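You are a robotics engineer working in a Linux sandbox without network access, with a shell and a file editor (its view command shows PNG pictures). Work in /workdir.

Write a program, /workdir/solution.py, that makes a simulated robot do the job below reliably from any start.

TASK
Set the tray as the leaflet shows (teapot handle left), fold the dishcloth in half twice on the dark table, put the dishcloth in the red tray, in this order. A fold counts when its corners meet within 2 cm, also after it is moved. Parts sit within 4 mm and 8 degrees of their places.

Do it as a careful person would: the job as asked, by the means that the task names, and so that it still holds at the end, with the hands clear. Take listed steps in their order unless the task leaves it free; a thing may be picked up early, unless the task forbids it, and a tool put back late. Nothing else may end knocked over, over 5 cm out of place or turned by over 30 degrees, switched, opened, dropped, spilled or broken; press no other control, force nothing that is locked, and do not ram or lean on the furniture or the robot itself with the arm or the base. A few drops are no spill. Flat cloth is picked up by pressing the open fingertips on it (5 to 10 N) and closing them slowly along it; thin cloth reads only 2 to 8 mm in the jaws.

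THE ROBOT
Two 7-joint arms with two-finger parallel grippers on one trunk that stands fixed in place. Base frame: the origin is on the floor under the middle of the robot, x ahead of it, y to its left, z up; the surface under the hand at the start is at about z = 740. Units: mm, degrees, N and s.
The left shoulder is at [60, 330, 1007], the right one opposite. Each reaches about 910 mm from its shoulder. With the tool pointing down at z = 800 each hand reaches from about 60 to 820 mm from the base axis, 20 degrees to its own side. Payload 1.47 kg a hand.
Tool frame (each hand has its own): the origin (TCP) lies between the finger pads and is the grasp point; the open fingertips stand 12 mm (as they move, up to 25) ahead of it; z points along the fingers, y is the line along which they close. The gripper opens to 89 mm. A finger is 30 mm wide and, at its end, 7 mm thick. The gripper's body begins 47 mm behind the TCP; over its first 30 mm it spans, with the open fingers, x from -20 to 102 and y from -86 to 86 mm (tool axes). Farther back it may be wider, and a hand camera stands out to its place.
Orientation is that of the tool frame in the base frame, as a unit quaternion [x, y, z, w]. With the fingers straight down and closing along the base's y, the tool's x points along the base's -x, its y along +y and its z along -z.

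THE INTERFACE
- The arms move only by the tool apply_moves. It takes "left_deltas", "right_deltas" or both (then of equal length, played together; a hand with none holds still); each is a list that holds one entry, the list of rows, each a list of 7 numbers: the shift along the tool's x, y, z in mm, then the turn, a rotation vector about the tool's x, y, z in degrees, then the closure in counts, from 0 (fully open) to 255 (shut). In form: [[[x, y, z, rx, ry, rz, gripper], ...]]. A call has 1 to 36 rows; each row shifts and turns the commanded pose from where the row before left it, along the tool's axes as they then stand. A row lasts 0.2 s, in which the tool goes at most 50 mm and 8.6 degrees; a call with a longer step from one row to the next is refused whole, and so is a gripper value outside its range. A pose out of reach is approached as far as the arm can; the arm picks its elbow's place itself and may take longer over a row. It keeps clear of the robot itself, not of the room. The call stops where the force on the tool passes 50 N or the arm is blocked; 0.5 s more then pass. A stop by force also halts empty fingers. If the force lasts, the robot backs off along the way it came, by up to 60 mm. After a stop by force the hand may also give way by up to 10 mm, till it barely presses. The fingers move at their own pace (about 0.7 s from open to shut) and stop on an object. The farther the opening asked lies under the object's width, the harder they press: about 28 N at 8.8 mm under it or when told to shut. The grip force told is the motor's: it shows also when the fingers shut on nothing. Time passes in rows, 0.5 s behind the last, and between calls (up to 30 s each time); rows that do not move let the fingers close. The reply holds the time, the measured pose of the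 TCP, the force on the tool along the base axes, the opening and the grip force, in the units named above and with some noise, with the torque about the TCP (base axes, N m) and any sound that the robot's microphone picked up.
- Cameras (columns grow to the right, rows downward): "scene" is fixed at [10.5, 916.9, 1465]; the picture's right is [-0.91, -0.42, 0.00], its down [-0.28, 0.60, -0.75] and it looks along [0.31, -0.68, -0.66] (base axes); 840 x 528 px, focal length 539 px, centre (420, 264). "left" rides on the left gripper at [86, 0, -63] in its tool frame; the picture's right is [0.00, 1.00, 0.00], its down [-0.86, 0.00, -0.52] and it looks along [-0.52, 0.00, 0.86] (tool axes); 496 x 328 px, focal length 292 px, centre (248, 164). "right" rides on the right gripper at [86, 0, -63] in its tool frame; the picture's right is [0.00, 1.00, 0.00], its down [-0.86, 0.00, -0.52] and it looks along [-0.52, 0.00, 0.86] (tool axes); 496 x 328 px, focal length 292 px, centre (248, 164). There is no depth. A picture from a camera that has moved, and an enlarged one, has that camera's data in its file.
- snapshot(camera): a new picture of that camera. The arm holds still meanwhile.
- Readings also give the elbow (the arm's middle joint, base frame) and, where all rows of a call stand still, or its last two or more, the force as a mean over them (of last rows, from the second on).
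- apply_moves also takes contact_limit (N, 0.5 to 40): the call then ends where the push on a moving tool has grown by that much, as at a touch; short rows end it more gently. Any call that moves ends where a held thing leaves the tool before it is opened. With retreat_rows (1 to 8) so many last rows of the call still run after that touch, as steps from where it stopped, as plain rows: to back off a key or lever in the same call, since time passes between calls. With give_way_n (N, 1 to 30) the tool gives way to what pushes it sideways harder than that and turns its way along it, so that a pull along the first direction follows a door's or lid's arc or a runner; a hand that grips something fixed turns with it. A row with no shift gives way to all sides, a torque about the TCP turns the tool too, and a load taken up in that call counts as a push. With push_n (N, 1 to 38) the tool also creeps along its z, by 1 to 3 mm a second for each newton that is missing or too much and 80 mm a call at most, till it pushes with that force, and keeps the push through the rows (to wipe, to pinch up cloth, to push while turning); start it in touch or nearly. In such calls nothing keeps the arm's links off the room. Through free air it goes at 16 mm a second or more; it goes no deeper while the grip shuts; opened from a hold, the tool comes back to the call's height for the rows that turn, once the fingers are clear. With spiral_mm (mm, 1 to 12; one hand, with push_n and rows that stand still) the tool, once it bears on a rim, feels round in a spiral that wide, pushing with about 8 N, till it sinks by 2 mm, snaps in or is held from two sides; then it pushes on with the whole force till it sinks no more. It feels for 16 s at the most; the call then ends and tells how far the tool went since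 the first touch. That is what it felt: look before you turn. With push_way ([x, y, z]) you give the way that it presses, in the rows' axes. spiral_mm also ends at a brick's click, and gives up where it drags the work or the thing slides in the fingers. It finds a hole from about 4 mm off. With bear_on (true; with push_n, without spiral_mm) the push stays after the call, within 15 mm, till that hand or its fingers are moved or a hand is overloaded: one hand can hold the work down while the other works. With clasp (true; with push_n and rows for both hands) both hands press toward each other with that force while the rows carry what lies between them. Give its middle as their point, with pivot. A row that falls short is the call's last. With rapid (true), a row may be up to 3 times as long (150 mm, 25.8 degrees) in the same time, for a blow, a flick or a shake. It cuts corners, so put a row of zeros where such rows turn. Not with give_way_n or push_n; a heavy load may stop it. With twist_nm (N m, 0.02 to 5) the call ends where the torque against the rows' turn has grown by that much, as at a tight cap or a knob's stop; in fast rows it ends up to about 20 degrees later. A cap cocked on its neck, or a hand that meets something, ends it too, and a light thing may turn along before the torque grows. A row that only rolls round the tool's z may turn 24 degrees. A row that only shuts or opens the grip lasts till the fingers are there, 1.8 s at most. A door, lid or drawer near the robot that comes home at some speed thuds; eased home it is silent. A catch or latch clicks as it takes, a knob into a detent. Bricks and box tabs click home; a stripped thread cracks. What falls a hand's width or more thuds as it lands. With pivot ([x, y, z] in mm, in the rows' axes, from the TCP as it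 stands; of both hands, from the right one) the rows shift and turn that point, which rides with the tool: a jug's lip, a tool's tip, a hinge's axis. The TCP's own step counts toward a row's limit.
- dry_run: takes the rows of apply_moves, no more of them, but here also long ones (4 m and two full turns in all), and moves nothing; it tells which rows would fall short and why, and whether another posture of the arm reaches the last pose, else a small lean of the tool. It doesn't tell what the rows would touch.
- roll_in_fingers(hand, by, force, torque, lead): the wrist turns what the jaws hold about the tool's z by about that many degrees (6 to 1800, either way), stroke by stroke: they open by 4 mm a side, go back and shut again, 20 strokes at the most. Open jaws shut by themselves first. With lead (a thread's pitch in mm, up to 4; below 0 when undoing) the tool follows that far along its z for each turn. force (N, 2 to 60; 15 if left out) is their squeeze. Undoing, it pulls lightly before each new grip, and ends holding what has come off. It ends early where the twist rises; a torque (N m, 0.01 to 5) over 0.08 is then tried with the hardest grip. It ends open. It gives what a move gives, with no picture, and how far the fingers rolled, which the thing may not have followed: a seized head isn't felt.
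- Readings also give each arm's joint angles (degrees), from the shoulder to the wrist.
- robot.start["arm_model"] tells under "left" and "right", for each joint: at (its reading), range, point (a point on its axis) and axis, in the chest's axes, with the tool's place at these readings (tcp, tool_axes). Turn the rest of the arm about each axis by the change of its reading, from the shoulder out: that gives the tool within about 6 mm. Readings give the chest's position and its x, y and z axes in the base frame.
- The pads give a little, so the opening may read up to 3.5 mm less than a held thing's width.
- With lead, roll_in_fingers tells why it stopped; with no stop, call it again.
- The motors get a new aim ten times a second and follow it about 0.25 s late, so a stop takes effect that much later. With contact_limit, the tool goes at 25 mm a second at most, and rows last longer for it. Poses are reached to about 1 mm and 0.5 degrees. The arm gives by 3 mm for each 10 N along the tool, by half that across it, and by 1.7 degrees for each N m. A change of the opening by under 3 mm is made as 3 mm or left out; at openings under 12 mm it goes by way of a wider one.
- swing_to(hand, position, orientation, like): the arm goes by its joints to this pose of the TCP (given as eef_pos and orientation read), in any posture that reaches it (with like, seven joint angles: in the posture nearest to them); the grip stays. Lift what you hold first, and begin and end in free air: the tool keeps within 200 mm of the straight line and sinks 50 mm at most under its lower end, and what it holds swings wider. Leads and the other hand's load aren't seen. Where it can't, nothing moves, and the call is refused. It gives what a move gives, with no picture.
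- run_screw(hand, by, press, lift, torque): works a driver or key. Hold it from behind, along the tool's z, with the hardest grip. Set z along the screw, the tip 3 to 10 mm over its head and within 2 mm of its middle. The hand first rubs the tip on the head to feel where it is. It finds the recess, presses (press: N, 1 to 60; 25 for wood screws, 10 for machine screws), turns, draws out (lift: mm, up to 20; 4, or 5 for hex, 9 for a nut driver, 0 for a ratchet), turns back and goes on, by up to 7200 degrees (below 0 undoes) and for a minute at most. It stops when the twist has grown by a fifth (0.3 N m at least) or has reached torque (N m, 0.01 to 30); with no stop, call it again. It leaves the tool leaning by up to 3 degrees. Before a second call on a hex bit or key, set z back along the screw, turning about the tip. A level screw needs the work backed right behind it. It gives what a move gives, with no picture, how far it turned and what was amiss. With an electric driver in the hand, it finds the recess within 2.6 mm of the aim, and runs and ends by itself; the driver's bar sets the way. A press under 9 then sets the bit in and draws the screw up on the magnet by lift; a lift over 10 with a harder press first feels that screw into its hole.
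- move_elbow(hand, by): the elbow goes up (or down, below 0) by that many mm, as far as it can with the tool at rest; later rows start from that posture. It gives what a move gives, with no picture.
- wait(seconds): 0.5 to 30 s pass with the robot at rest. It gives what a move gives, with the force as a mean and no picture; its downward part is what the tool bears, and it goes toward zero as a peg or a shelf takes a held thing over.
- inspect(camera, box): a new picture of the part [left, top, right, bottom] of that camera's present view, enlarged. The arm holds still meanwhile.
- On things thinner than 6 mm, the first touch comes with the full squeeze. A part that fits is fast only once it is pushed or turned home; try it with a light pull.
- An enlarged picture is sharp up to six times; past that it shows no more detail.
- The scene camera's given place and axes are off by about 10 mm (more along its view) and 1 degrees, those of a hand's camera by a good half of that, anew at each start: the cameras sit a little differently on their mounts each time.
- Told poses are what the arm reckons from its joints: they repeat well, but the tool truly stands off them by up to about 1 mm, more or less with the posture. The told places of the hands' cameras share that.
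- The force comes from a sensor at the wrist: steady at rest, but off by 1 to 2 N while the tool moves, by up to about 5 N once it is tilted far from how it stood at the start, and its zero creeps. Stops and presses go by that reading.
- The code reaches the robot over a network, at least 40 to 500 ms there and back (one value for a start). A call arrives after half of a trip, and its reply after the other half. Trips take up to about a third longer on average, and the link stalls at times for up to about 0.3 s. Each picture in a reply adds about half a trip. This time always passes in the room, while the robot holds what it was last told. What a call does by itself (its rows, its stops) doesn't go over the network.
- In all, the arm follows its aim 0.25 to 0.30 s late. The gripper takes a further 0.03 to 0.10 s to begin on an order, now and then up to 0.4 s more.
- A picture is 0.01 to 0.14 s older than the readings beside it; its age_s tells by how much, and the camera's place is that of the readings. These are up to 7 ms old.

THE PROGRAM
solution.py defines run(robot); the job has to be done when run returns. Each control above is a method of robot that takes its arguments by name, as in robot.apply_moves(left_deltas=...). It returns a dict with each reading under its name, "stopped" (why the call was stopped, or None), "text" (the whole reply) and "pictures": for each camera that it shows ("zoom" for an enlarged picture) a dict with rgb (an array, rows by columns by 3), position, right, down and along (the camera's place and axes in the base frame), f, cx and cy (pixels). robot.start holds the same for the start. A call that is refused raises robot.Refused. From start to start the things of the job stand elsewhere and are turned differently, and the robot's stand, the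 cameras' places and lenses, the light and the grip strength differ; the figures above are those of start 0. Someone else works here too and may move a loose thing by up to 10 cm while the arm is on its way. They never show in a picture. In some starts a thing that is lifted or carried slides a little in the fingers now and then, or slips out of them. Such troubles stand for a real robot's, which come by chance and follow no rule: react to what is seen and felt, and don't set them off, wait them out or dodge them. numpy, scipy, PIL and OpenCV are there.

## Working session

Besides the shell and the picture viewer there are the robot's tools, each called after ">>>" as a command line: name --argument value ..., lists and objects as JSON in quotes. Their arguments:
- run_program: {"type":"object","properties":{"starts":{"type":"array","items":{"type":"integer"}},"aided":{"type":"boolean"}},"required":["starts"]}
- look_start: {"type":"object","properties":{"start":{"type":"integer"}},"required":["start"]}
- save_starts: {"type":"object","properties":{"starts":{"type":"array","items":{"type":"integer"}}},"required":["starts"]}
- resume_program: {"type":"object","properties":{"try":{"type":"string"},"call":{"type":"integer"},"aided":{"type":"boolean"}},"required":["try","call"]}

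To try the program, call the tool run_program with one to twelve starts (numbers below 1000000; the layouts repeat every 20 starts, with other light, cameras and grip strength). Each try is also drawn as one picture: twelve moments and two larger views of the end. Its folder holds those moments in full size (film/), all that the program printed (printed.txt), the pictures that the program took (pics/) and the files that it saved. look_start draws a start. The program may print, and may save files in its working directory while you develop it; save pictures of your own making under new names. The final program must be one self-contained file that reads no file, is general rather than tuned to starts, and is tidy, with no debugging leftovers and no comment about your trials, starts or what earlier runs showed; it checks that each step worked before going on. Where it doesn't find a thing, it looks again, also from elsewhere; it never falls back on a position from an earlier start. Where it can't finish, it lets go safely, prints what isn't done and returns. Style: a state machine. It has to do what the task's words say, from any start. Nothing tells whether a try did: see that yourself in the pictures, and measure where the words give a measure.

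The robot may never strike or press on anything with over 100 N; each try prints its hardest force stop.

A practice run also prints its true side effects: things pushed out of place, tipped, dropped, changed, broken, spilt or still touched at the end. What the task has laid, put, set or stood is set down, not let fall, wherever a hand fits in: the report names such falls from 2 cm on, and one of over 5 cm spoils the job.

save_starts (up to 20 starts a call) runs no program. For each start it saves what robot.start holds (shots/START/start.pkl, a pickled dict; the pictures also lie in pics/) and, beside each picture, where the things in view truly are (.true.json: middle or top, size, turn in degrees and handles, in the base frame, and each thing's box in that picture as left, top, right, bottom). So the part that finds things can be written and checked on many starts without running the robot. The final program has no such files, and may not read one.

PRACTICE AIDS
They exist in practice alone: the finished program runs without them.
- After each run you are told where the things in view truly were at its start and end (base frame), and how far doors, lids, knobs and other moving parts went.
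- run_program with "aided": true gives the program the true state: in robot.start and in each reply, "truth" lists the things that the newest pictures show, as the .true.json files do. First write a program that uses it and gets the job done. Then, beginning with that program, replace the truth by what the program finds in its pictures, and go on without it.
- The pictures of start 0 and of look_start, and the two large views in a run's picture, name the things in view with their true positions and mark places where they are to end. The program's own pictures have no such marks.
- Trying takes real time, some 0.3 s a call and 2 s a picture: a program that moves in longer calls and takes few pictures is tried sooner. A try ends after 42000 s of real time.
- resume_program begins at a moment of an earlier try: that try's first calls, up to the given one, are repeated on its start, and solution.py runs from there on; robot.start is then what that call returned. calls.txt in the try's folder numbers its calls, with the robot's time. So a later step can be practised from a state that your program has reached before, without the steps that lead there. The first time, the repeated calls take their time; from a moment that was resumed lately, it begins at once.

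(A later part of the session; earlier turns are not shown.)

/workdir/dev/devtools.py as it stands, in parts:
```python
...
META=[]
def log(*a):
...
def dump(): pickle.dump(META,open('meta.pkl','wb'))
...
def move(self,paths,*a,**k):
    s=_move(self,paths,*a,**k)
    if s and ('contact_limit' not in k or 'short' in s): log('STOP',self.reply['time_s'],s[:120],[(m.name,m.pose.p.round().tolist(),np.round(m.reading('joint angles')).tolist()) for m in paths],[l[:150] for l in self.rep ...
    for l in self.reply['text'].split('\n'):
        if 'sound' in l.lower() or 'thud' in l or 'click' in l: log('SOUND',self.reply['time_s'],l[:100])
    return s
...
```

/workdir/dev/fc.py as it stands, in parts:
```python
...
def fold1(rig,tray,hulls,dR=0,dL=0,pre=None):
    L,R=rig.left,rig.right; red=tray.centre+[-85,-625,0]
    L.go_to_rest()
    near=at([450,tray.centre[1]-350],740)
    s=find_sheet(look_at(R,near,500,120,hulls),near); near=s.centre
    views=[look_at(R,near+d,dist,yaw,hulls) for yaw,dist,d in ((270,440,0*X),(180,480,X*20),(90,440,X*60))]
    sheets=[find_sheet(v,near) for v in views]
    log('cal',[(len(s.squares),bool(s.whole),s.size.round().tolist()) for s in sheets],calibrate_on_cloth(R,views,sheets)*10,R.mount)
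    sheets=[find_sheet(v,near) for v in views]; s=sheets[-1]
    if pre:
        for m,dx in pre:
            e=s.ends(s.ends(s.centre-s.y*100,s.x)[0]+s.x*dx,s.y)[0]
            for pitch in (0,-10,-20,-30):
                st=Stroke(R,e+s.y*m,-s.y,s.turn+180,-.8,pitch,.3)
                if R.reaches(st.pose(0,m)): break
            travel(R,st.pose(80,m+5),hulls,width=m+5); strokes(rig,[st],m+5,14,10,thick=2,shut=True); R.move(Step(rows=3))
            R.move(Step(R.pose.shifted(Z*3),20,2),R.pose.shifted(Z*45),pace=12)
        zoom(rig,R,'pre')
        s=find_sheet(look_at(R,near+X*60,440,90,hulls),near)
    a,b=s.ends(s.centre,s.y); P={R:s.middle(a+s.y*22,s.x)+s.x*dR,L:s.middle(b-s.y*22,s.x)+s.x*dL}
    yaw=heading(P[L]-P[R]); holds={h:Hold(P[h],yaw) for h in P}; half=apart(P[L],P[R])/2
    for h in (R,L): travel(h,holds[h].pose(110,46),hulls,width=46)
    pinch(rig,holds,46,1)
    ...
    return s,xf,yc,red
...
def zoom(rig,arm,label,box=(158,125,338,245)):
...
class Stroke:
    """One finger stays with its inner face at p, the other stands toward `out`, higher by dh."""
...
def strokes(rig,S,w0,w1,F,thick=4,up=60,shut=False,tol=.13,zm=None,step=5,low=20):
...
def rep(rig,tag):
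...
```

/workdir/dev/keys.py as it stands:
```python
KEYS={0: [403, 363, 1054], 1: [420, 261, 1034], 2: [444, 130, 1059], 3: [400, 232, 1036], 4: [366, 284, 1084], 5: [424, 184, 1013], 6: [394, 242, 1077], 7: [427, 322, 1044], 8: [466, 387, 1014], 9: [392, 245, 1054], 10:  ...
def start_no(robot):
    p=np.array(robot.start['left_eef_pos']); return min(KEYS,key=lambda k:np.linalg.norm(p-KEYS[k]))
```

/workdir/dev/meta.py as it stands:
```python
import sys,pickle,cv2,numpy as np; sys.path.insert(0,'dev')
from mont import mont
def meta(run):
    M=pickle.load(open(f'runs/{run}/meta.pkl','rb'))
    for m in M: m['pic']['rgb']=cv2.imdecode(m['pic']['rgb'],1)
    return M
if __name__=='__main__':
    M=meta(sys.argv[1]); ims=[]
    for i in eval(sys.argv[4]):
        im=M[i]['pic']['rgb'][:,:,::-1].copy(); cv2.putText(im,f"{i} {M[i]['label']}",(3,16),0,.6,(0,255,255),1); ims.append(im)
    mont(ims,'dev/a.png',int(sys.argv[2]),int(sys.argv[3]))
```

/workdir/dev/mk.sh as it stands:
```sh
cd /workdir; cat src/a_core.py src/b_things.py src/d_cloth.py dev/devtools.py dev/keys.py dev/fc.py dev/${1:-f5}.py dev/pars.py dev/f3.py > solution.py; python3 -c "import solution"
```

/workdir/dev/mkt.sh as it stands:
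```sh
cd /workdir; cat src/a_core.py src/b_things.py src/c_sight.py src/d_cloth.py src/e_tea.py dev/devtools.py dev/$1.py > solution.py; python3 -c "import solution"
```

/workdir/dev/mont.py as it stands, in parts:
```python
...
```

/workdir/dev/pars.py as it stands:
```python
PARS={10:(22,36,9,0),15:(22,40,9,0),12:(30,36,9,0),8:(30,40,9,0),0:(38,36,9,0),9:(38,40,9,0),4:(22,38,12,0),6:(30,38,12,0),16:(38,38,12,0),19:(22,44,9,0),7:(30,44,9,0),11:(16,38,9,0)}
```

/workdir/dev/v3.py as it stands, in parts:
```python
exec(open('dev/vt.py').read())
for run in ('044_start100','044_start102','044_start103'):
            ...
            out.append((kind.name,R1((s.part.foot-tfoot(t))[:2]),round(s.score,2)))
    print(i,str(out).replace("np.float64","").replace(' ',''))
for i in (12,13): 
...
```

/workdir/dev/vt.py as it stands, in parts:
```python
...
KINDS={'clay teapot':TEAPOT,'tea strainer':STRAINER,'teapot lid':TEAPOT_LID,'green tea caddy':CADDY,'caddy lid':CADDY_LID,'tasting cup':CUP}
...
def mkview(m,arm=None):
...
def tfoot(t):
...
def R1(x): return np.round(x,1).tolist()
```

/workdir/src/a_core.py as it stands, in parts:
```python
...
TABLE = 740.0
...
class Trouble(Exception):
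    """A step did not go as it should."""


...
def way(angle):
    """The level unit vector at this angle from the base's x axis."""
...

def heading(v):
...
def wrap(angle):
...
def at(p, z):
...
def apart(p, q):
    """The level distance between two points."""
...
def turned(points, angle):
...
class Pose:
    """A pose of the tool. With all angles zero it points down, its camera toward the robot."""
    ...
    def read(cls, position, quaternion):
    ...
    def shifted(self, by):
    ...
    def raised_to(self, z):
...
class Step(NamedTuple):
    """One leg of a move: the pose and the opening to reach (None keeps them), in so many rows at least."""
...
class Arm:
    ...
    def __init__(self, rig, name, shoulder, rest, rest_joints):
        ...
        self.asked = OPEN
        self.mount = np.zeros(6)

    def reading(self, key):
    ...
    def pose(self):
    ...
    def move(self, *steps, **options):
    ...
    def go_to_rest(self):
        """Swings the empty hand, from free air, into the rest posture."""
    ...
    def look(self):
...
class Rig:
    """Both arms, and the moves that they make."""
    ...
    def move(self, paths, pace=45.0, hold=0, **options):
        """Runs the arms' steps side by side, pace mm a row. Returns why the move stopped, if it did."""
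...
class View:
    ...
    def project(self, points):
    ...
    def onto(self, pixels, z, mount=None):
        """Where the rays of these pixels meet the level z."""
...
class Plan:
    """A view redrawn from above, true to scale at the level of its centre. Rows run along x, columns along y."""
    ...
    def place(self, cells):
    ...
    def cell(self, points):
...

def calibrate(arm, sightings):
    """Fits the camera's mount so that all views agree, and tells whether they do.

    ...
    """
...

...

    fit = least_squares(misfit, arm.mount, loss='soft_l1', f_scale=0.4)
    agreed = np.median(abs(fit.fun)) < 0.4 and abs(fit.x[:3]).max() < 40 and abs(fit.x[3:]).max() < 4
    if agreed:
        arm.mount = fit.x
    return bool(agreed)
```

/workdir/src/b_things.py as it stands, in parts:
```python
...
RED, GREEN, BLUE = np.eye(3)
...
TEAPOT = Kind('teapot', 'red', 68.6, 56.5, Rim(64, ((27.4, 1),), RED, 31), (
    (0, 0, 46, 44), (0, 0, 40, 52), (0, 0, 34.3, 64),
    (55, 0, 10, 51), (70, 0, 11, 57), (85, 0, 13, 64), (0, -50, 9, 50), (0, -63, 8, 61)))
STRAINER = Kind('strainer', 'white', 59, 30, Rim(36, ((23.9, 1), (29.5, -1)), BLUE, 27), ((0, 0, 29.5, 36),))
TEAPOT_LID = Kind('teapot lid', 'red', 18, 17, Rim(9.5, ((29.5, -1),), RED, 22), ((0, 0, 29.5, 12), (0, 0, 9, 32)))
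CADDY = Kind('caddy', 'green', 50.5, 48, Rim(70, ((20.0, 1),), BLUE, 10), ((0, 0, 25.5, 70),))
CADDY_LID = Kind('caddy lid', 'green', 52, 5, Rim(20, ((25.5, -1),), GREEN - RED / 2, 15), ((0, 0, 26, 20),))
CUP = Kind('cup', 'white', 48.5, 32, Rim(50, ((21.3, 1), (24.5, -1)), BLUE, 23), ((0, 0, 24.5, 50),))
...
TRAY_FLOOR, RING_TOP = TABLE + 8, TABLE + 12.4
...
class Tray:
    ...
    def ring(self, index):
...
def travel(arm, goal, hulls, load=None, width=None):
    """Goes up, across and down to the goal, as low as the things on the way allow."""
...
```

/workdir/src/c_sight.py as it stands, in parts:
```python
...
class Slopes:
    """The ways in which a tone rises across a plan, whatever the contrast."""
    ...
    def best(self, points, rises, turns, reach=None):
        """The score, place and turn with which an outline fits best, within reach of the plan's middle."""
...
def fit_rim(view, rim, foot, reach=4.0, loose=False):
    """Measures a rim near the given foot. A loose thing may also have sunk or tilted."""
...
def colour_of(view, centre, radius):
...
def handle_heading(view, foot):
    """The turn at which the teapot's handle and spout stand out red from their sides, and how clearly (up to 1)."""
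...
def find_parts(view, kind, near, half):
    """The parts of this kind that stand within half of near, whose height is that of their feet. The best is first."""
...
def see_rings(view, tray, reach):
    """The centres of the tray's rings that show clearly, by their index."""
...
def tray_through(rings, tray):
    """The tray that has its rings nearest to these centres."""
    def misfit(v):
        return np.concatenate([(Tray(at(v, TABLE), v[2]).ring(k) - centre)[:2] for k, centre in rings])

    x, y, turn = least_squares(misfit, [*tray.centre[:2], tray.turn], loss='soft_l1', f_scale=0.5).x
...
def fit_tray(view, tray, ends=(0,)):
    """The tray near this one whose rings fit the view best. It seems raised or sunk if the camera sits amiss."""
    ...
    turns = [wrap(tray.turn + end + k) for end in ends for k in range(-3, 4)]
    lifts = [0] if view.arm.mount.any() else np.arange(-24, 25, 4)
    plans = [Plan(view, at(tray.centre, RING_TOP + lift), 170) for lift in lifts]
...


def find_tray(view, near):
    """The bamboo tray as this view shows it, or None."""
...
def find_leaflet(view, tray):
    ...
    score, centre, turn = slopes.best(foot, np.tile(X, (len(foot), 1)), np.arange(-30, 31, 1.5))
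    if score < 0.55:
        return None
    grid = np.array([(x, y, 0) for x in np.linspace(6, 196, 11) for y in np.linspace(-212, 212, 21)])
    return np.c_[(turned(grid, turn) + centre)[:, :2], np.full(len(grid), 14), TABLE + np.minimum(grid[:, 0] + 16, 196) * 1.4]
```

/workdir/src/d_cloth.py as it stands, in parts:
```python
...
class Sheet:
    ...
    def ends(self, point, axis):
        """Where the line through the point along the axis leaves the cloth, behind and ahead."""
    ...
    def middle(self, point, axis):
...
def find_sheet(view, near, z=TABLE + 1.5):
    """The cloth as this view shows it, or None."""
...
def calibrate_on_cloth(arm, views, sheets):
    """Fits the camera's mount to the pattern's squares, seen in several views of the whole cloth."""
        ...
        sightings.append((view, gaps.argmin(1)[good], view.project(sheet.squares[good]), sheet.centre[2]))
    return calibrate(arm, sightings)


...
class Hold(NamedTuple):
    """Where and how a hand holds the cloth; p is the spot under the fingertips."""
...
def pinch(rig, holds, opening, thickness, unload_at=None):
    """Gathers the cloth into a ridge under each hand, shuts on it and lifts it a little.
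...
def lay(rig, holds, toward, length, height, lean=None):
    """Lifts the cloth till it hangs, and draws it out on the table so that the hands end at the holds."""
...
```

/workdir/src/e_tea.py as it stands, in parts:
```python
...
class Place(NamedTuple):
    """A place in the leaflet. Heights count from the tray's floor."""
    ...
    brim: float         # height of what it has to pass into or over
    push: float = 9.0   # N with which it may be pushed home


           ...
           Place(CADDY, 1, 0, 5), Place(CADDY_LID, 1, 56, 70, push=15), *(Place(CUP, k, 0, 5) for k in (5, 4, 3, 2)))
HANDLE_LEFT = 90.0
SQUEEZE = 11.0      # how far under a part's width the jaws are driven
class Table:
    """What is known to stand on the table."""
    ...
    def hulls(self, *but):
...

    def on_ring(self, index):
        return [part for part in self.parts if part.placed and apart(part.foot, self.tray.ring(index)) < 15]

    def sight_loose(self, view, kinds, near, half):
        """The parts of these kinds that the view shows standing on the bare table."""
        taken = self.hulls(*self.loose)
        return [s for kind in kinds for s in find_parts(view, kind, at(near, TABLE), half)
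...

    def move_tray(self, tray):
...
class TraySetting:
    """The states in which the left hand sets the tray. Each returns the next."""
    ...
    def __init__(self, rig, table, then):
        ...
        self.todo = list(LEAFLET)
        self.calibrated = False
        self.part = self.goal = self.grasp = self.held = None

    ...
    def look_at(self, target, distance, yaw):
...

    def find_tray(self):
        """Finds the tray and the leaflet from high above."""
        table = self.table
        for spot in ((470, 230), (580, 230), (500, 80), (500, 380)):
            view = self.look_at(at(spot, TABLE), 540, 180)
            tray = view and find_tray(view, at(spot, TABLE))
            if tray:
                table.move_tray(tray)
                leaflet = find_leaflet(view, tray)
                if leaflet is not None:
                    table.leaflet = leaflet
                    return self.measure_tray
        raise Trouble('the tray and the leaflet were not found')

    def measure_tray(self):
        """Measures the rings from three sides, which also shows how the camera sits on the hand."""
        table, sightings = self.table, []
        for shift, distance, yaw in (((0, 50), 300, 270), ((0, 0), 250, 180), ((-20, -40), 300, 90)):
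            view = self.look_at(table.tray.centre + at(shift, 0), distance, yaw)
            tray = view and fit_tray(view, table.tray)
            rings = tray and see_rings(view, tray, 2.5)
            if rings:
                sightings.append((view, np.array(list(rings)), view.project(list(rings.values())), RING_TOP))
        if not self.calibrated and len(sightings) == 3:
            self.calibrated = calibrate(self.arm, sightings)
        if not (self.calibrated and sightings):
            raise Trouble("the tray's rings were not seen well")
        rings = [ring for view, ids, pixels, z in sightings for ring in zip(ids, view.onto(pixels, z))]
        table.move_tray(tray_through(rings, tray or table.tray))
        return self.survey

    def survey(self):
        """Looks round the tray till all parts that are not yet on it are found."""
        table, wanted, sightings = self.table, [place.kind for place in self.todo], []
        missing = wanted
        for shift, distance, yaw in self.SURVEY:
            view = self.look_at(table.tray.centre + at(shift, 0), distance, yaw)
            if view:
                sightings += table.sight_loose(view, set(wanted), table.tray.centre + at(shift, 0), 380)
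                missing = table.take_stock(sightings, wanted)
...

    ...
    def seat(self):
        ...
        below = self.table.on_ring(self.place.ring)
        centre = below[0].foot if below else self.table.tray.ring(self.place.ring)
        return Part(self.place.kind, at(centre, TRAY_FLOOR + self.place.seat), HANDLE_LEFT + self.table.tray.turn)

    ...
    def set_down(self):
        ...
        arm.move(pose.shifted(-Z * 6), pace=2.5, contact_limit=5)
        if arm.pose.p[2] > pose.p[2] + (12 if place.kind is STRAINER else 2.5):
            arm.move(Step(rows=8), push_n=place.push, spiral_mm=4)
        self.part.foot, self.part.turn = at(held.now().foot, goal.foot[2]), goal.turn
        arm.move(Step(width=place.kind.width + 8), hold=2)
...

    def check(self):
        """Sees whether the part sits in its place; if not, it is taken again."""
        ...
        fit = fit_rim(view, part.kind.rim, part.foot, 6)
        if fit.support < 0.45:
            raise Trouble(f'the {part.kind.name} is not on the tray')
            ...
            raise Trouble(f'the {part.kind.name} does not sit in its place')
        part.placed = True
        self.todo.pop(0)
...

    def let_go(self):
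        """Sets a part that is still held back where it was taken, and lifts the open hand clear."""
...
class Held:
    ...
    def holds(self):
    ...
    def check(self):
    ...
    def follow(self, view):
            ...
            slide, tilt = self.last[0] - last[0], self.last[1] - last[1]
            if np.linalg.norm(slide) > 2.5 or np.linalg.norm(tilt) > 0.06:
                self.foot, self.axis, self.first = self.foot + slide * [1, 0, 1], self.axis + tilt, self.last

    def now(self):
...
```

```bash
cd /workdir && cat > dev/v4.py <<'EOF'
exec(open('dev/vt.py').read())
M=meta(sys.argv[1]); V=[mkview(m) for m in M]; T=[t for m in M for t in m['truth']]; kind=eval(sys.argv[2])
for i in eval(sys.argv[3]):
    out=[]
    for t in M[i]['truth']:
        if KINDS.get(t['name']) is kind:
            f=fit_rim(V[i],kind.rim,tfoot(t),2.5); s=find_parts(V[i],kind,tfoot(t),40)
            out.append((R1(tfoot(t)[:2]),R1((f.foot-tfoot(t))[:2]),R1(f.seen),R1(f.support),colour_of(V[i],f.foot+Z*kind.rim.height,kind.rim.face),len(s)))
    print(i,str(out).replace("np.float64","").replace(' ',''))
EOF
python3 dev/v4.py 045_start103 CUP "range(4,14)"; python3 dev/meta.py 045_start103 5 330 "[0]+list(range(5,14))"
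```

```text
4 [([561.0,428.0],[0.0,0.0],0.0,0.0,'red',0),([354.0,486.0],[0.0,0.0],0.0,0.0,'white',0),([367.0,405.0],[0.0,0.0],0.0,0.0,'brown',0),([637.0,383.0],[0.0,0.0],0.0,0.0,'red',0)]
5 [([561.0,428.0],[0.0,0.0],0.0,0.0,'brown',0),([354.0,486.0],[0.2,-0.1],1.0,1.0,'white',1),([367.0,405.0],[0.6,-0.1],1.0,1.0,'white',1),([637.0,383.0],[0.0,0.0],0.0,0.0,'red',0)]
6 [([561.0,428.0],[-0.2,0.2],1.0,1.0,'white',1),([354.0,486.0],[0.8,-0.5],1.0,1.0,'white',1),([367.0,405.0],[1.0,-0.3],1.0,1.0,'white',1),([637.0,383.0],[0.3,0.2],0.7,1.0,'white',1)]
7 [([561.0,428.0],[-0.3,-0.3],1.0,1.0,'white',1),([354.0,486.0],[0.4,-0.9],0.5,1.0,'white',0),([367.0,405.0],[0.7,-0.9],0.7,1.0,'white',1),([637.0,383.0],[0.1,-0.3],1.0,1.0,'white',1)]
8 [([561.0,428.0],[0.0,0.0],0.0,0.0,'brown',0),([354.0,486.0],[0.0,0.0],0.0,0.0,'red',0),([367.0,405.0],[0.0,0.0],0.0,0.0,'red',0),([637.0,383.0],[0.0,0.0],0.0,0.0,'red',0)]
9 [([561.0,428.0],[0.0,0.4],1.0,1.0,'white',1),([354.0,486.0],[1.1,-0.6],1.0,1.0,'white',1),([367.0,405.0],[1.4,-0.3],1.0,1.0,'white',1),([637.0,383.0],[0.6,0.4],1.0,1.0,'white',1)]
10 [([561.0,428.0],[0.7,-0.1],1.0,1.0,'white',1),([354.0,486.0],[2.1,-1.0],1.0,1.0,'white',1),([367.0,405.0],[2.3,-0.6],1.0,1.0,'white',1),([637.0,383.0],[0.9,0.1],1.0,1.0,'white',1)]
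11 [([561.0,428.0],[0.0,0.0],0.0,0.0,'red',0),([354.0,486.0],[0.0,0.0],0.0,0.0,'red',0),([367.0,405.0],[0.0,0.0],0.0,0.0,'red',0),([637.0,383.0],[0.0,0.0],0.0,0.0,'red',0)]
12 [([561.0,428.0],[0.0,0.0],0.0,0.0,'white',0),([354.0,486.0],[0.0,0.0],0.0,0.0,'white',0),([367.0,405.0],[0.2,-1.7],0.2,1.0,'white',0),([637.0,383.0],[-0.6,-0.8],0.7,1.0,'white',1)]
13 [([561.0,428.0],[0.2,0.7],1.0,1.0,'white',1),([354.0,486.0],[1.3,0.0],1.0,1.0,'white',1),([367.0,405.0],[1.5,0.2],1.0,1.0,'white',1),([637.0,383.0],[0.0,0.0],0.0,0.0,'red',0)]
```

View /workdir/dev/a.png

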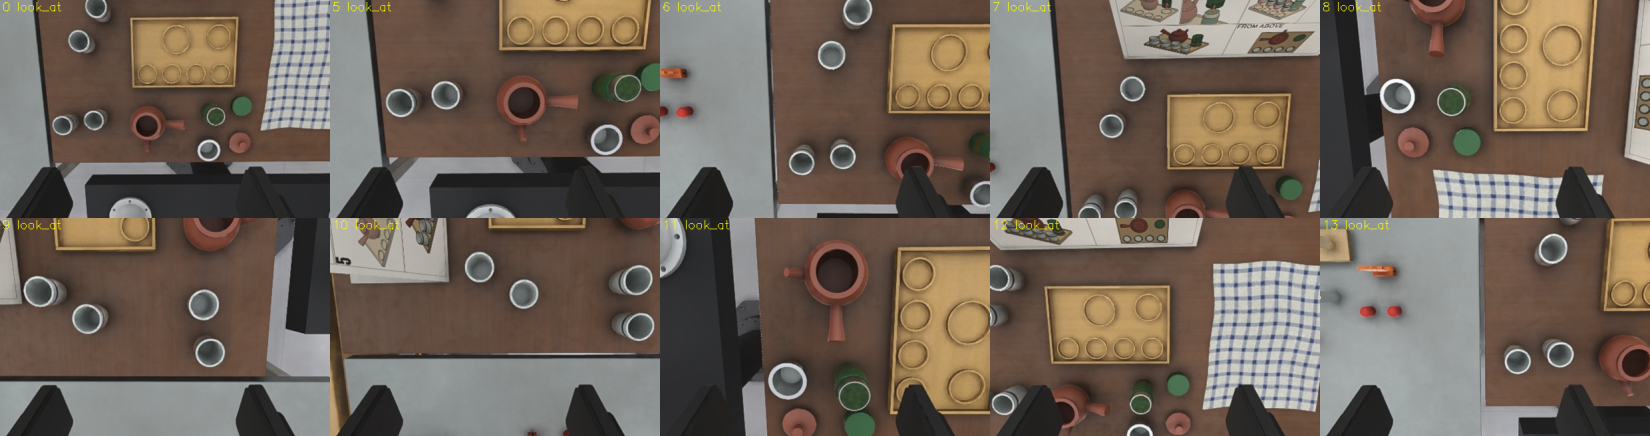

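```bash
cd /workdir && cat > dev/v5.py <<'EOF'
exec(open('dev/vt.py').read())
import glob
for run in sorted(glob.glob('runs/04[45]_*')):
    M=meta(run[5:]); V=[mkview(m) for m in M]; T=[t for m in M for t in m['truth']]
    if len(M)<4: continue
    tt=[t for t in T if t['name']=='bamboo tea tray'][0]; lf=[t for t in T if 'leaflet' in t['name']][0]; tray=Tray(at(tt['centre'],740)); out=[]
    for i,v in enumerate(V[:14]):
        if v.told_place[2]<1170: continue
        foot = np.arange(-208, 209, 3)[:, None] * Y
        slopes = Slopes(Plan(v, at(tray.centre + 200 * X, TABLE + 2), 400, 3.0), BLUE, faint=0.04)
        slopes.ways[:, :slopes.plan.cell(tray.centre + 50 * X)[0]] = 0
        score, centre, turn = slopes.best(foot, np.tile(X, (len(foot), 1)), np.arange(-30, 31, 1.5))
        out.append((i,int(score*100),(centre+96*way(turn)-lf['centre'])[:2].astype(int).tolist(),int(turn-lf['yaw']-90)))
    print(run,out)
EOF
python3 dev/v5.py
```

```text
runs/044_start100 [(0, 93, [-2, 1], 0), (4, 93, [-2, 1], 0), (8, 94, [-2, 1], 0)]
runs/044_start101 [(0, 9, [-97, -125], 5), (1, 95, [7, 11], 0), (8, 80, [10, 98], 0)]
runs/044_start102 [(0, 52, [-66, -120], 4), (1, 94, [-6, 4], 0), (5, 44, [-66, -117], 4), (6, 93, [-6, 4], 0), (10, 46, [-66, -117], 4), (11, 94, [-6, 4], 0)]
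runs/044_start103 [(0, 54, [-74, 21], -1), (7, 34, [-23, 267], -4), (12, 59, [-50, 7], -5)]
runs/045_start100 [(0, 93, [-2, 1], 0), (7, 80, [1, 4], 0)]
runs/045_start102 [(0, 57, [-66, -117], 4), (1, 94, [-6, 4], 0), (8, 95, [0, 1], 0)]
runs/045_start103 [(0, 54, [-74, 21], -1), (7, 93, [1, -6], -1), (12, 92, [1, -6], -1)]
runs/045_start104 [(0, 95, [-10, 0], 0), (7, 94, [-1, 0], 0)]
runs/045_start105 [(0, 52, [-84, 118], -1), (1, 95, [-3, -11], -1), (8, 82, [-3, 34], -1), (13, 95, [0, -2], -1)]
```

```bash
cd /workdir && python3 - <<'EOF'
s=open('src/c_sight.py').read()
s=s.replace("if score < 0.55:\n        return None\n    grid","if score < 0.85:\n        return None\n    grid")
open('src/c_sight.py','w').write(s)
s=open('src/e_tea.py').read()
def between(a,b,new):
    global s
    s=s[:s.index(a)]+new+s[s.index(b):]
between("    push: float = 9.0","HANDLE_LEFT =",'''    play: float = 2.5   # how far above its seat it may be let go
    push: float = 0.0   # N with which it is pushed home


LEAFLET = (Place(TEAPOT, 0, 0, 5), Place(STRAINER, 0, 30, 64, play=12), Place(TEAPOT_LID, 0, 59, 66, play=4),
           Place(CADDY, 1, 0, 5), Place(CADDY_LID, 1, 56, 70, push=12), *(Place(CUP, k, 0, 5) for k in (5, 4, 3, 2)))
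''')
between("    def on_ring(","    def sight_loose",'''    def on_ring(self, index):
        """The parts that are set on this ring, from the bottom up."""
        return sorted((part for part in self.parts if part.placed and apart(part.foot, self.tray.ring(index)) < 15),
                      key=lambda part: part.foot[2])

''')
between("    def find_tray(self)","    def survey(self)",'''    def find_tray(self):
        for spot in ((520, 230), (520, 60), (520, 400), (650, 230)):
            view = self.look_at(at(spot, TABLE), 540, 180)
            tray = view and find_tray(view, at(spot, TABLE))
            if tray:
                self.table.move_tray(tray)
                return self.find_leaflet
        raise Trouble('the bamboo tray was not found')

    def find_leaflet(self):
        table = self.table
        for shift in ((100, -20), (120, 130), (120, -170), (220, 0)):
            view = self.look_at(table.tray.centre + at(shift, 0), 540, 180)
            leaflet = view and find_leaflet(view, table.tray)
            if leaflet is not None:
                table.leaflet = leaflet
                return self.measure_tray
        raise Trouble('the leaflet was not found')

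    def measure_tray(self):
        """Measures the rings from three sides, which also shows how the camera sits on the hand."""
        table, sightings = self.table, []
        for shift, distance, yaw in (((0, 20), 300, 270), ((0, 0), 250, 180), ((0, -20), 300, 90)):
            view = self.look_at(table.tray.centre + at(shift, 0), distance, yaw)
            rings = view and see_rings(view, fit_tray(view, table.tray), 2.5)
            if rings:
                sightings.append((view, np.array(list(rings)), view.project(list(rings.values())), RING_TOP))
        if not self.arm.calibrated and len(sightings) == 3:
            calibrate(self.arm, sightings)
        if not (self.arm.calibrated and sightings):
            raise Trouble("the tray's rings were not seen well")
        rings = [ring for view, ids, pixels, z in sightings for ring in zip(ids, view.onto(pixels, z))]
        table.move_tray(tray_through(rings, table.tray))
        for part in table.on_ring(self.place.ring)[-1:]:
            fits = [fit_rim(view, part.kind.rim, part.foot, 5) for view, *_ in sightings]
            part.foot = np.mean([fit.foot for fit in fits if fit.good] or [part.foot], axis=0)
        return self.survey

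''')
s=s.replace("        self.calibrated = False\n","")
s=s.replace('''        centre = below[0].foot if below else self.table.tray.ring(self.place.ring)
''','''        centre = self.table.tray.ring(self.place.ring)
        if below:
            centre = 0.25 * centre + 0.75 * below[-1].foot
''')
between("        if arm.pose.p[2] > pose.p[2] + (12","        self.part.foot, self.part.turn = at(held",'''        if arm.pose.p[2] > pose.p[2] + place.play:
            arm.move(Step(rows=8), push_n=9, spiral_mm=4)
        if place.push:
            arm.move(Step(rows=6), push_n=place.push)
        held.check()
        if arm.pose.p[2] > pose.p[2] + place.play:
            raise Trouble(f'the {place.kind.name} did not go into its place')
''')
between("        if fit.support < 0.45:","        part.placed = True",'''        if fit.support < 0.4:
            raise Trouble(f'the {part.kind.name} is not where it was set')
        part.foot = fit.foot
        if part.kind is TEAPOT:
            part.turn = handle_heading(view, part.foot)[0]
        if apart(part.foot, goal.foot) > (4 if self.place.seat else 3.2) or abs(wrap(part.turn - goal.turn)) > 5.5:
            raise Trouble(f'the {part.kind.name} does not sit in its place', self.approach)
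''')
s=s.replace('''            if np.linalg.norm(slide) > 2.5 or np.linalg.norm(tilt) > 0.06:
                self.foot, self.axis, self.first = self.foot + slide * [1, 0, 1], self.axis + tilt, self.last''','''            slide[2] = max(slide[2], 0)
            if np.linalg.norm(slide) > 2.5 or np.linalg.norm(tilt) > 0.09:
                self.foot, self.axis, self.first = self.foot + slide, self.axis + tilt, self.last''')
open('src/e_tea.py','w').write(s)
s=open('src/a_core.py').read()
s=s.replace('''    """A step did not go as it should."""
''','''    """A step did not go as it should. The remedy, if there is one at hand, is the state to go on with."""

    def __init__(self, what, remedy=None):
        super().__init__(what)
        self.remedy = remedy
''')
s=s.replace("        self.mount = np.zeros(6)\n","        self.mount, self.calibrated = np.zeros(6), False\n")
s=s.replace('''    agreed = np.median(abs(fit.fun)) < 0.4 and abs(fit.x[:3]).max() < 40 and abs(fit.x[3:]).max() < 4
    if agreed:
        arm.mount = fit.x
    return bool(agreed)
''','''    if np.median(abs(fit.fun)) < 0.4 and abs(fit.x[:3]).max() < 40 and abs(fit.x[3:]).max() < 4:
        arm.mount, arm.calibrated = fit.x, True
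''').replace("so that all views agree, and tells whether they do.","so that all views agree.")
open('src/a_core.py','w').write(s)
s=open('src/c_sight.py').read()
s=s.replace("view.arm.mount.any()","view.arm.calibrated")
s=s.replace("""        return np.concatenate([(Tray(at(v, TABLE), v[2]).ring(k) - centre)[:2] for k, centre in rings])""","""        return np.concatenate([(Tray(at(v, TABLE), v[2]).ring(k) - centre)[:2] for k, centre in rings]
                              + [[0.2 * (v[2] - tray.turn)]])""")
open('src/c_sight.py','w').write(s)
s=open('src/d_cloth.py').read()
s=s.replace("    return calibrate(arm, sightings)","    calibrate(arm, sightings)")
open('src/d_cloth.py','w').write(s)
s=open('dev/fc.py').read()
s=s.replace("calibrate_on_cloth(R,views,sheets)*10","calibrate_on_cloth(R,views,sheets)")
open('dev/fc.py','w').write(s)
EOF
cat > dev/t1.py <<'EOF'
KINDS={'clay teapot':TEAPOT,'tea strainer':STRAINER,'teapot lid':TEAPOT_LID,'green tea caddy':CADDY,'caddy lid':CADDY_LID,'tasting cup':CUP}
def tfoot(t):
    f=at(t['centre'],t['foot_top_z'][0]); return f+turned([12.8,26.7,0],t['yaw']) if t['name']=='clay teapot' else f
def terr(rig,part):
    T=[t for t in rig.truth or [] if KINDS.get(t['name']) is part.kind]
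    if not T: return None
    t=min(T,key=lambda t:apart(tfoot(t),part.foot)); return np.round(part.foot-tfoot(t),1).tolist()+([round(wrap(part.turn-t['yaw']+90))] if part.kind is TEAPOT else [])+[t.get('tilt')]
def tea_job(rig,table):
    tea=TraySetting(rig,table,None); L=rig.left
    state=tea.find_tray; fails=0
    while state:
        n=state.__name__; t0=rig.reply['time_s']
        try: state=state()
        except Trouble as e:
            fails+=1; L.look('trouble'); log('TROUBLE',n,e,t0,'pic',len(META),tea.part and terr(rig,tea.part),L.width,L.pose.p)
            if fails>3 or n=='survey': break
            state=e.remedy or tea.recover; continue
        if n=='grip': f0=tea.held.foot
        if n=='carry':
            e=terr(rig,tea.held.now())
            if e and (np.linalg.norm(e[:3])>2.5 or e[-1]>2) or (f0!=tea.held.foot).any(): log('slide',tea.part.kind.name,len(META),tea.held.foot-f0,'err',e)
        if n=='check':
            e=terr(rig,replace(tea.part,foot=at(table.tray.ring(LEAFLET[8-len(tea.todo)].ring),tea.part.foot[2]),turn=90))
            if e and (np.linalg.norm(e[:3])>2.5 or e[-1]>1): log('off',tea.part.kind.name,e)
    log('TEA END',len(tea.todo),rig.reply['time_s']); return not tea.todo
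def run(robot):
    import traceback
    rig=Rig(robot); rig.truth=[]; table=Table()
    try:
        rig.right.go_to_rest(); rig.left.go_to_rest()
        if tea_job(rig,table):
            rig.left.move(rig.left.pose.raised_to(1000)); log('pics',len(META))
            cloth_job(rig,table.tray,table.hulls(),PARS[start_no(robot)])
    except Exception: log(traceback.format_exc())
    finally: dump()
_mv2=Rig.move
def move2(self,paths,*a,**k):
    p0=self.left.pose.p; s=_mv2(self,paths,*a,**k)
    if 'spiral_mm' in k: log('spiral',p0[2],self.left.pose.p-p0)
    return s
Rig.move=move2
EOF
sed -i "s/if s and ('contact_limit' not in k or 'short' in s)/if s and 'spiral_mm' not in k and ('contact_limit' not in k or 'short' in s)/" dev/devtools.py
cat > dev/g1.py <<'EOF'
def fold1c(rig,tray,hulls,dR=0,dL=0):
    L,R=rig.left,rig.right; red=tray.centre+[-85,-625,0]
    L.go_to_rest()
    near=at([450,tray.centre[1]-350],740)
    s=find_sheet(look_at(R,near,500,120,hulls),near); near=s.centre
    views=[look_at(R,near+d,dist,yaw,hulls) for yaw,dist,d in ((270,440,0*X),(180,480,X*20),(90,440,X*60))]
    sheets=[find_sheet(v,near) for v in views]; calibrate_on_cloth(R,views,sheets)
    sheets=[find_sheet(v,near) for v in views]; s=sheets[-1]
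    a,b=s.ends(s.centre,s.y); P={R:s.middle(a+s.y*22,s.x)+s.x*dR,L:s.middle(b-s.y*22,s.x)+s.x*dL}
    yaw=heading(P[L]-P[R]); holds={h:Hold(P[h],yaw) for h in P}; half=apart(P[L],P[R])/2
    for h in (R,L): travel(h,holds[h].pose(110,46),hulls,width=46)
    pinch(rig,holds,46,1)
    xf=min(red[0]-85,335); yc=max(tray.centre[1]-225-125,-175)
    lay(rig,{R:Hold(np.array([xf+140,yc-half,0]),90),L:Hold(np.array([xf+140,yc+half,0]),90)},X,s.size[0]/2-27,10)
    let_go(rig,[R,L],X); c=state(rig,'fold1')
    travel(L,Pose(np.array([xf+30,yc+300,960]),30),hulls)
    near=at([xf+70,yc],740); s=find_sheet(look_at(R,near,340,180,hulls),near,743); log(' sheet',s.size,s.turn,bool(s.whole))
    return s,xf,yc,red
def cloth_job(rig,tray,hulls,par,yoff=0):
    L,R=rig.left,rig.right
    d,m,hs,over=par; log('PAR',par); W2=m+5
    s,xf,yc,red=fold1c(rig,tray,hulls); u=s.y
    a,b=s.ends(s.centre,s.x); E={R:s.ends(b-s.x*25,s.y),L:s.ends(a+s.x*d,s.y)}
    yaws={R:(s.turn+180,-14),L:(s.turn,0)}
    S=[Stroke(h,E[h][0]+u*m,-u,yaws[h][0],-1.6,yaws[h][1],.3) for h in E]
    travel(R,S[0].pose(110,W2),hulls,width=W2)
    travel(L,S[1].pose(110,W2).shifted(Y*150),hulls,width=W2)
    A={h:Hold(E[h][0]+u*m,*yaws[h]) for h in E}; B={h:Hold(E[h][1]-u*(m-2-over)+s.x*3,*yaws[h]) for h in E}
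    strokes(rig,S,W2,14,10,up=85,shut=True)
    rig.move({h:[A[h].pose(20)] for h in E},pace=8,hold=1); zoom(rig,L,'lifted'); log(' w',L.width,R.width)
    rig.move({h:[A[h].pose(25,0,u*15),A[h].pose(48,0,u*45),B[h].pose(48,0,-u*35),B[h].pose(25,0,-u*8),B[h].pose(hs+2)] for h in E},pace=12,hold=2); zoom(rig,L,'down')
    rig.move({h:[Step(B[h].pose(hs+2,w,u*(w-4)/2),w) for w in (14,24,35,46)] for h in E},pace=12,hold=2); zoom(rig,L,'open'); rep(rig,'open')
    rig.move({h:[B[h].pose(hs,46,u*21),B[h].pose(hs,46,u*(21+m-8))] for h in E},pace=6,hold=2); zoom(rig,L,'swept')
    rig.move({h:[Step(rows=8)] for h in E},push_n=10,bear_on=True)
    rig.move({h:[h.pose.shifted(Z*60)] for h in E},pace=12,hold=1); c=rep(rig,'press'); zoom(rig,L,'end',(128,40,368,200))
EOF
python3 - <<'EOF'
P={k:[(28,48,11,0),(28,52,11,0),(34,48,11,0)][k%3] for k in range(20)}
open('/workdir/dev/pars.py','w').write(f'PARS={P}\n')
EOF
echo 'cd /workdir; cat src/a_core.py src/b_things.py src/c_sight.py src/d_cloth.py src/e_tea.py dev/devtools.py dev/keys.py dev/fc.py dev/$1.py dev/pars.py dev/t1.py > solution.py; python3 -c "import solution"' > dev/mkt.sh; sh dev/mkt.sh g1; grep -o '"left_eef_pos[^]]*]' -r runs/045_start100/*.txt | head -2; head -c 600 runs/045_start100/calls.txt
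```

```text
1 3.8 s swing_to
2 4.7 s apply_moves
3 10.9 s apply_moves
4 11.1 s snapshot
5 18.5 s apply_moves
6 18.7 s snapshot
7 24.1 s apply_moves
8 24.4 s snapshot
9 29.8 s apply_moves
10 30.0 s snapshot
11 35.4 s apply_moves
12 35.6 s snapshot
13 41.1 s apply_moves
14 41.3 s snapshot
15 45.6 s apply_moves
16 45.9 s snapshot
17 50.0 s apply_moves
18 50.2 s snapshot
19 55.6 s apply_moves
20 55.9 s snapshot
21 57.5 s apply_moves
22 58.6 s apply_moves
23 59.8 s apply_moves
24 60.1 s snapshot
25 62.1 s apply_moves
26 64.0 s apply_moves
27 64.3 s snapshot
28 65.8 s apply_moves
29 72.0 s apply_moves
30 72.2 s
```

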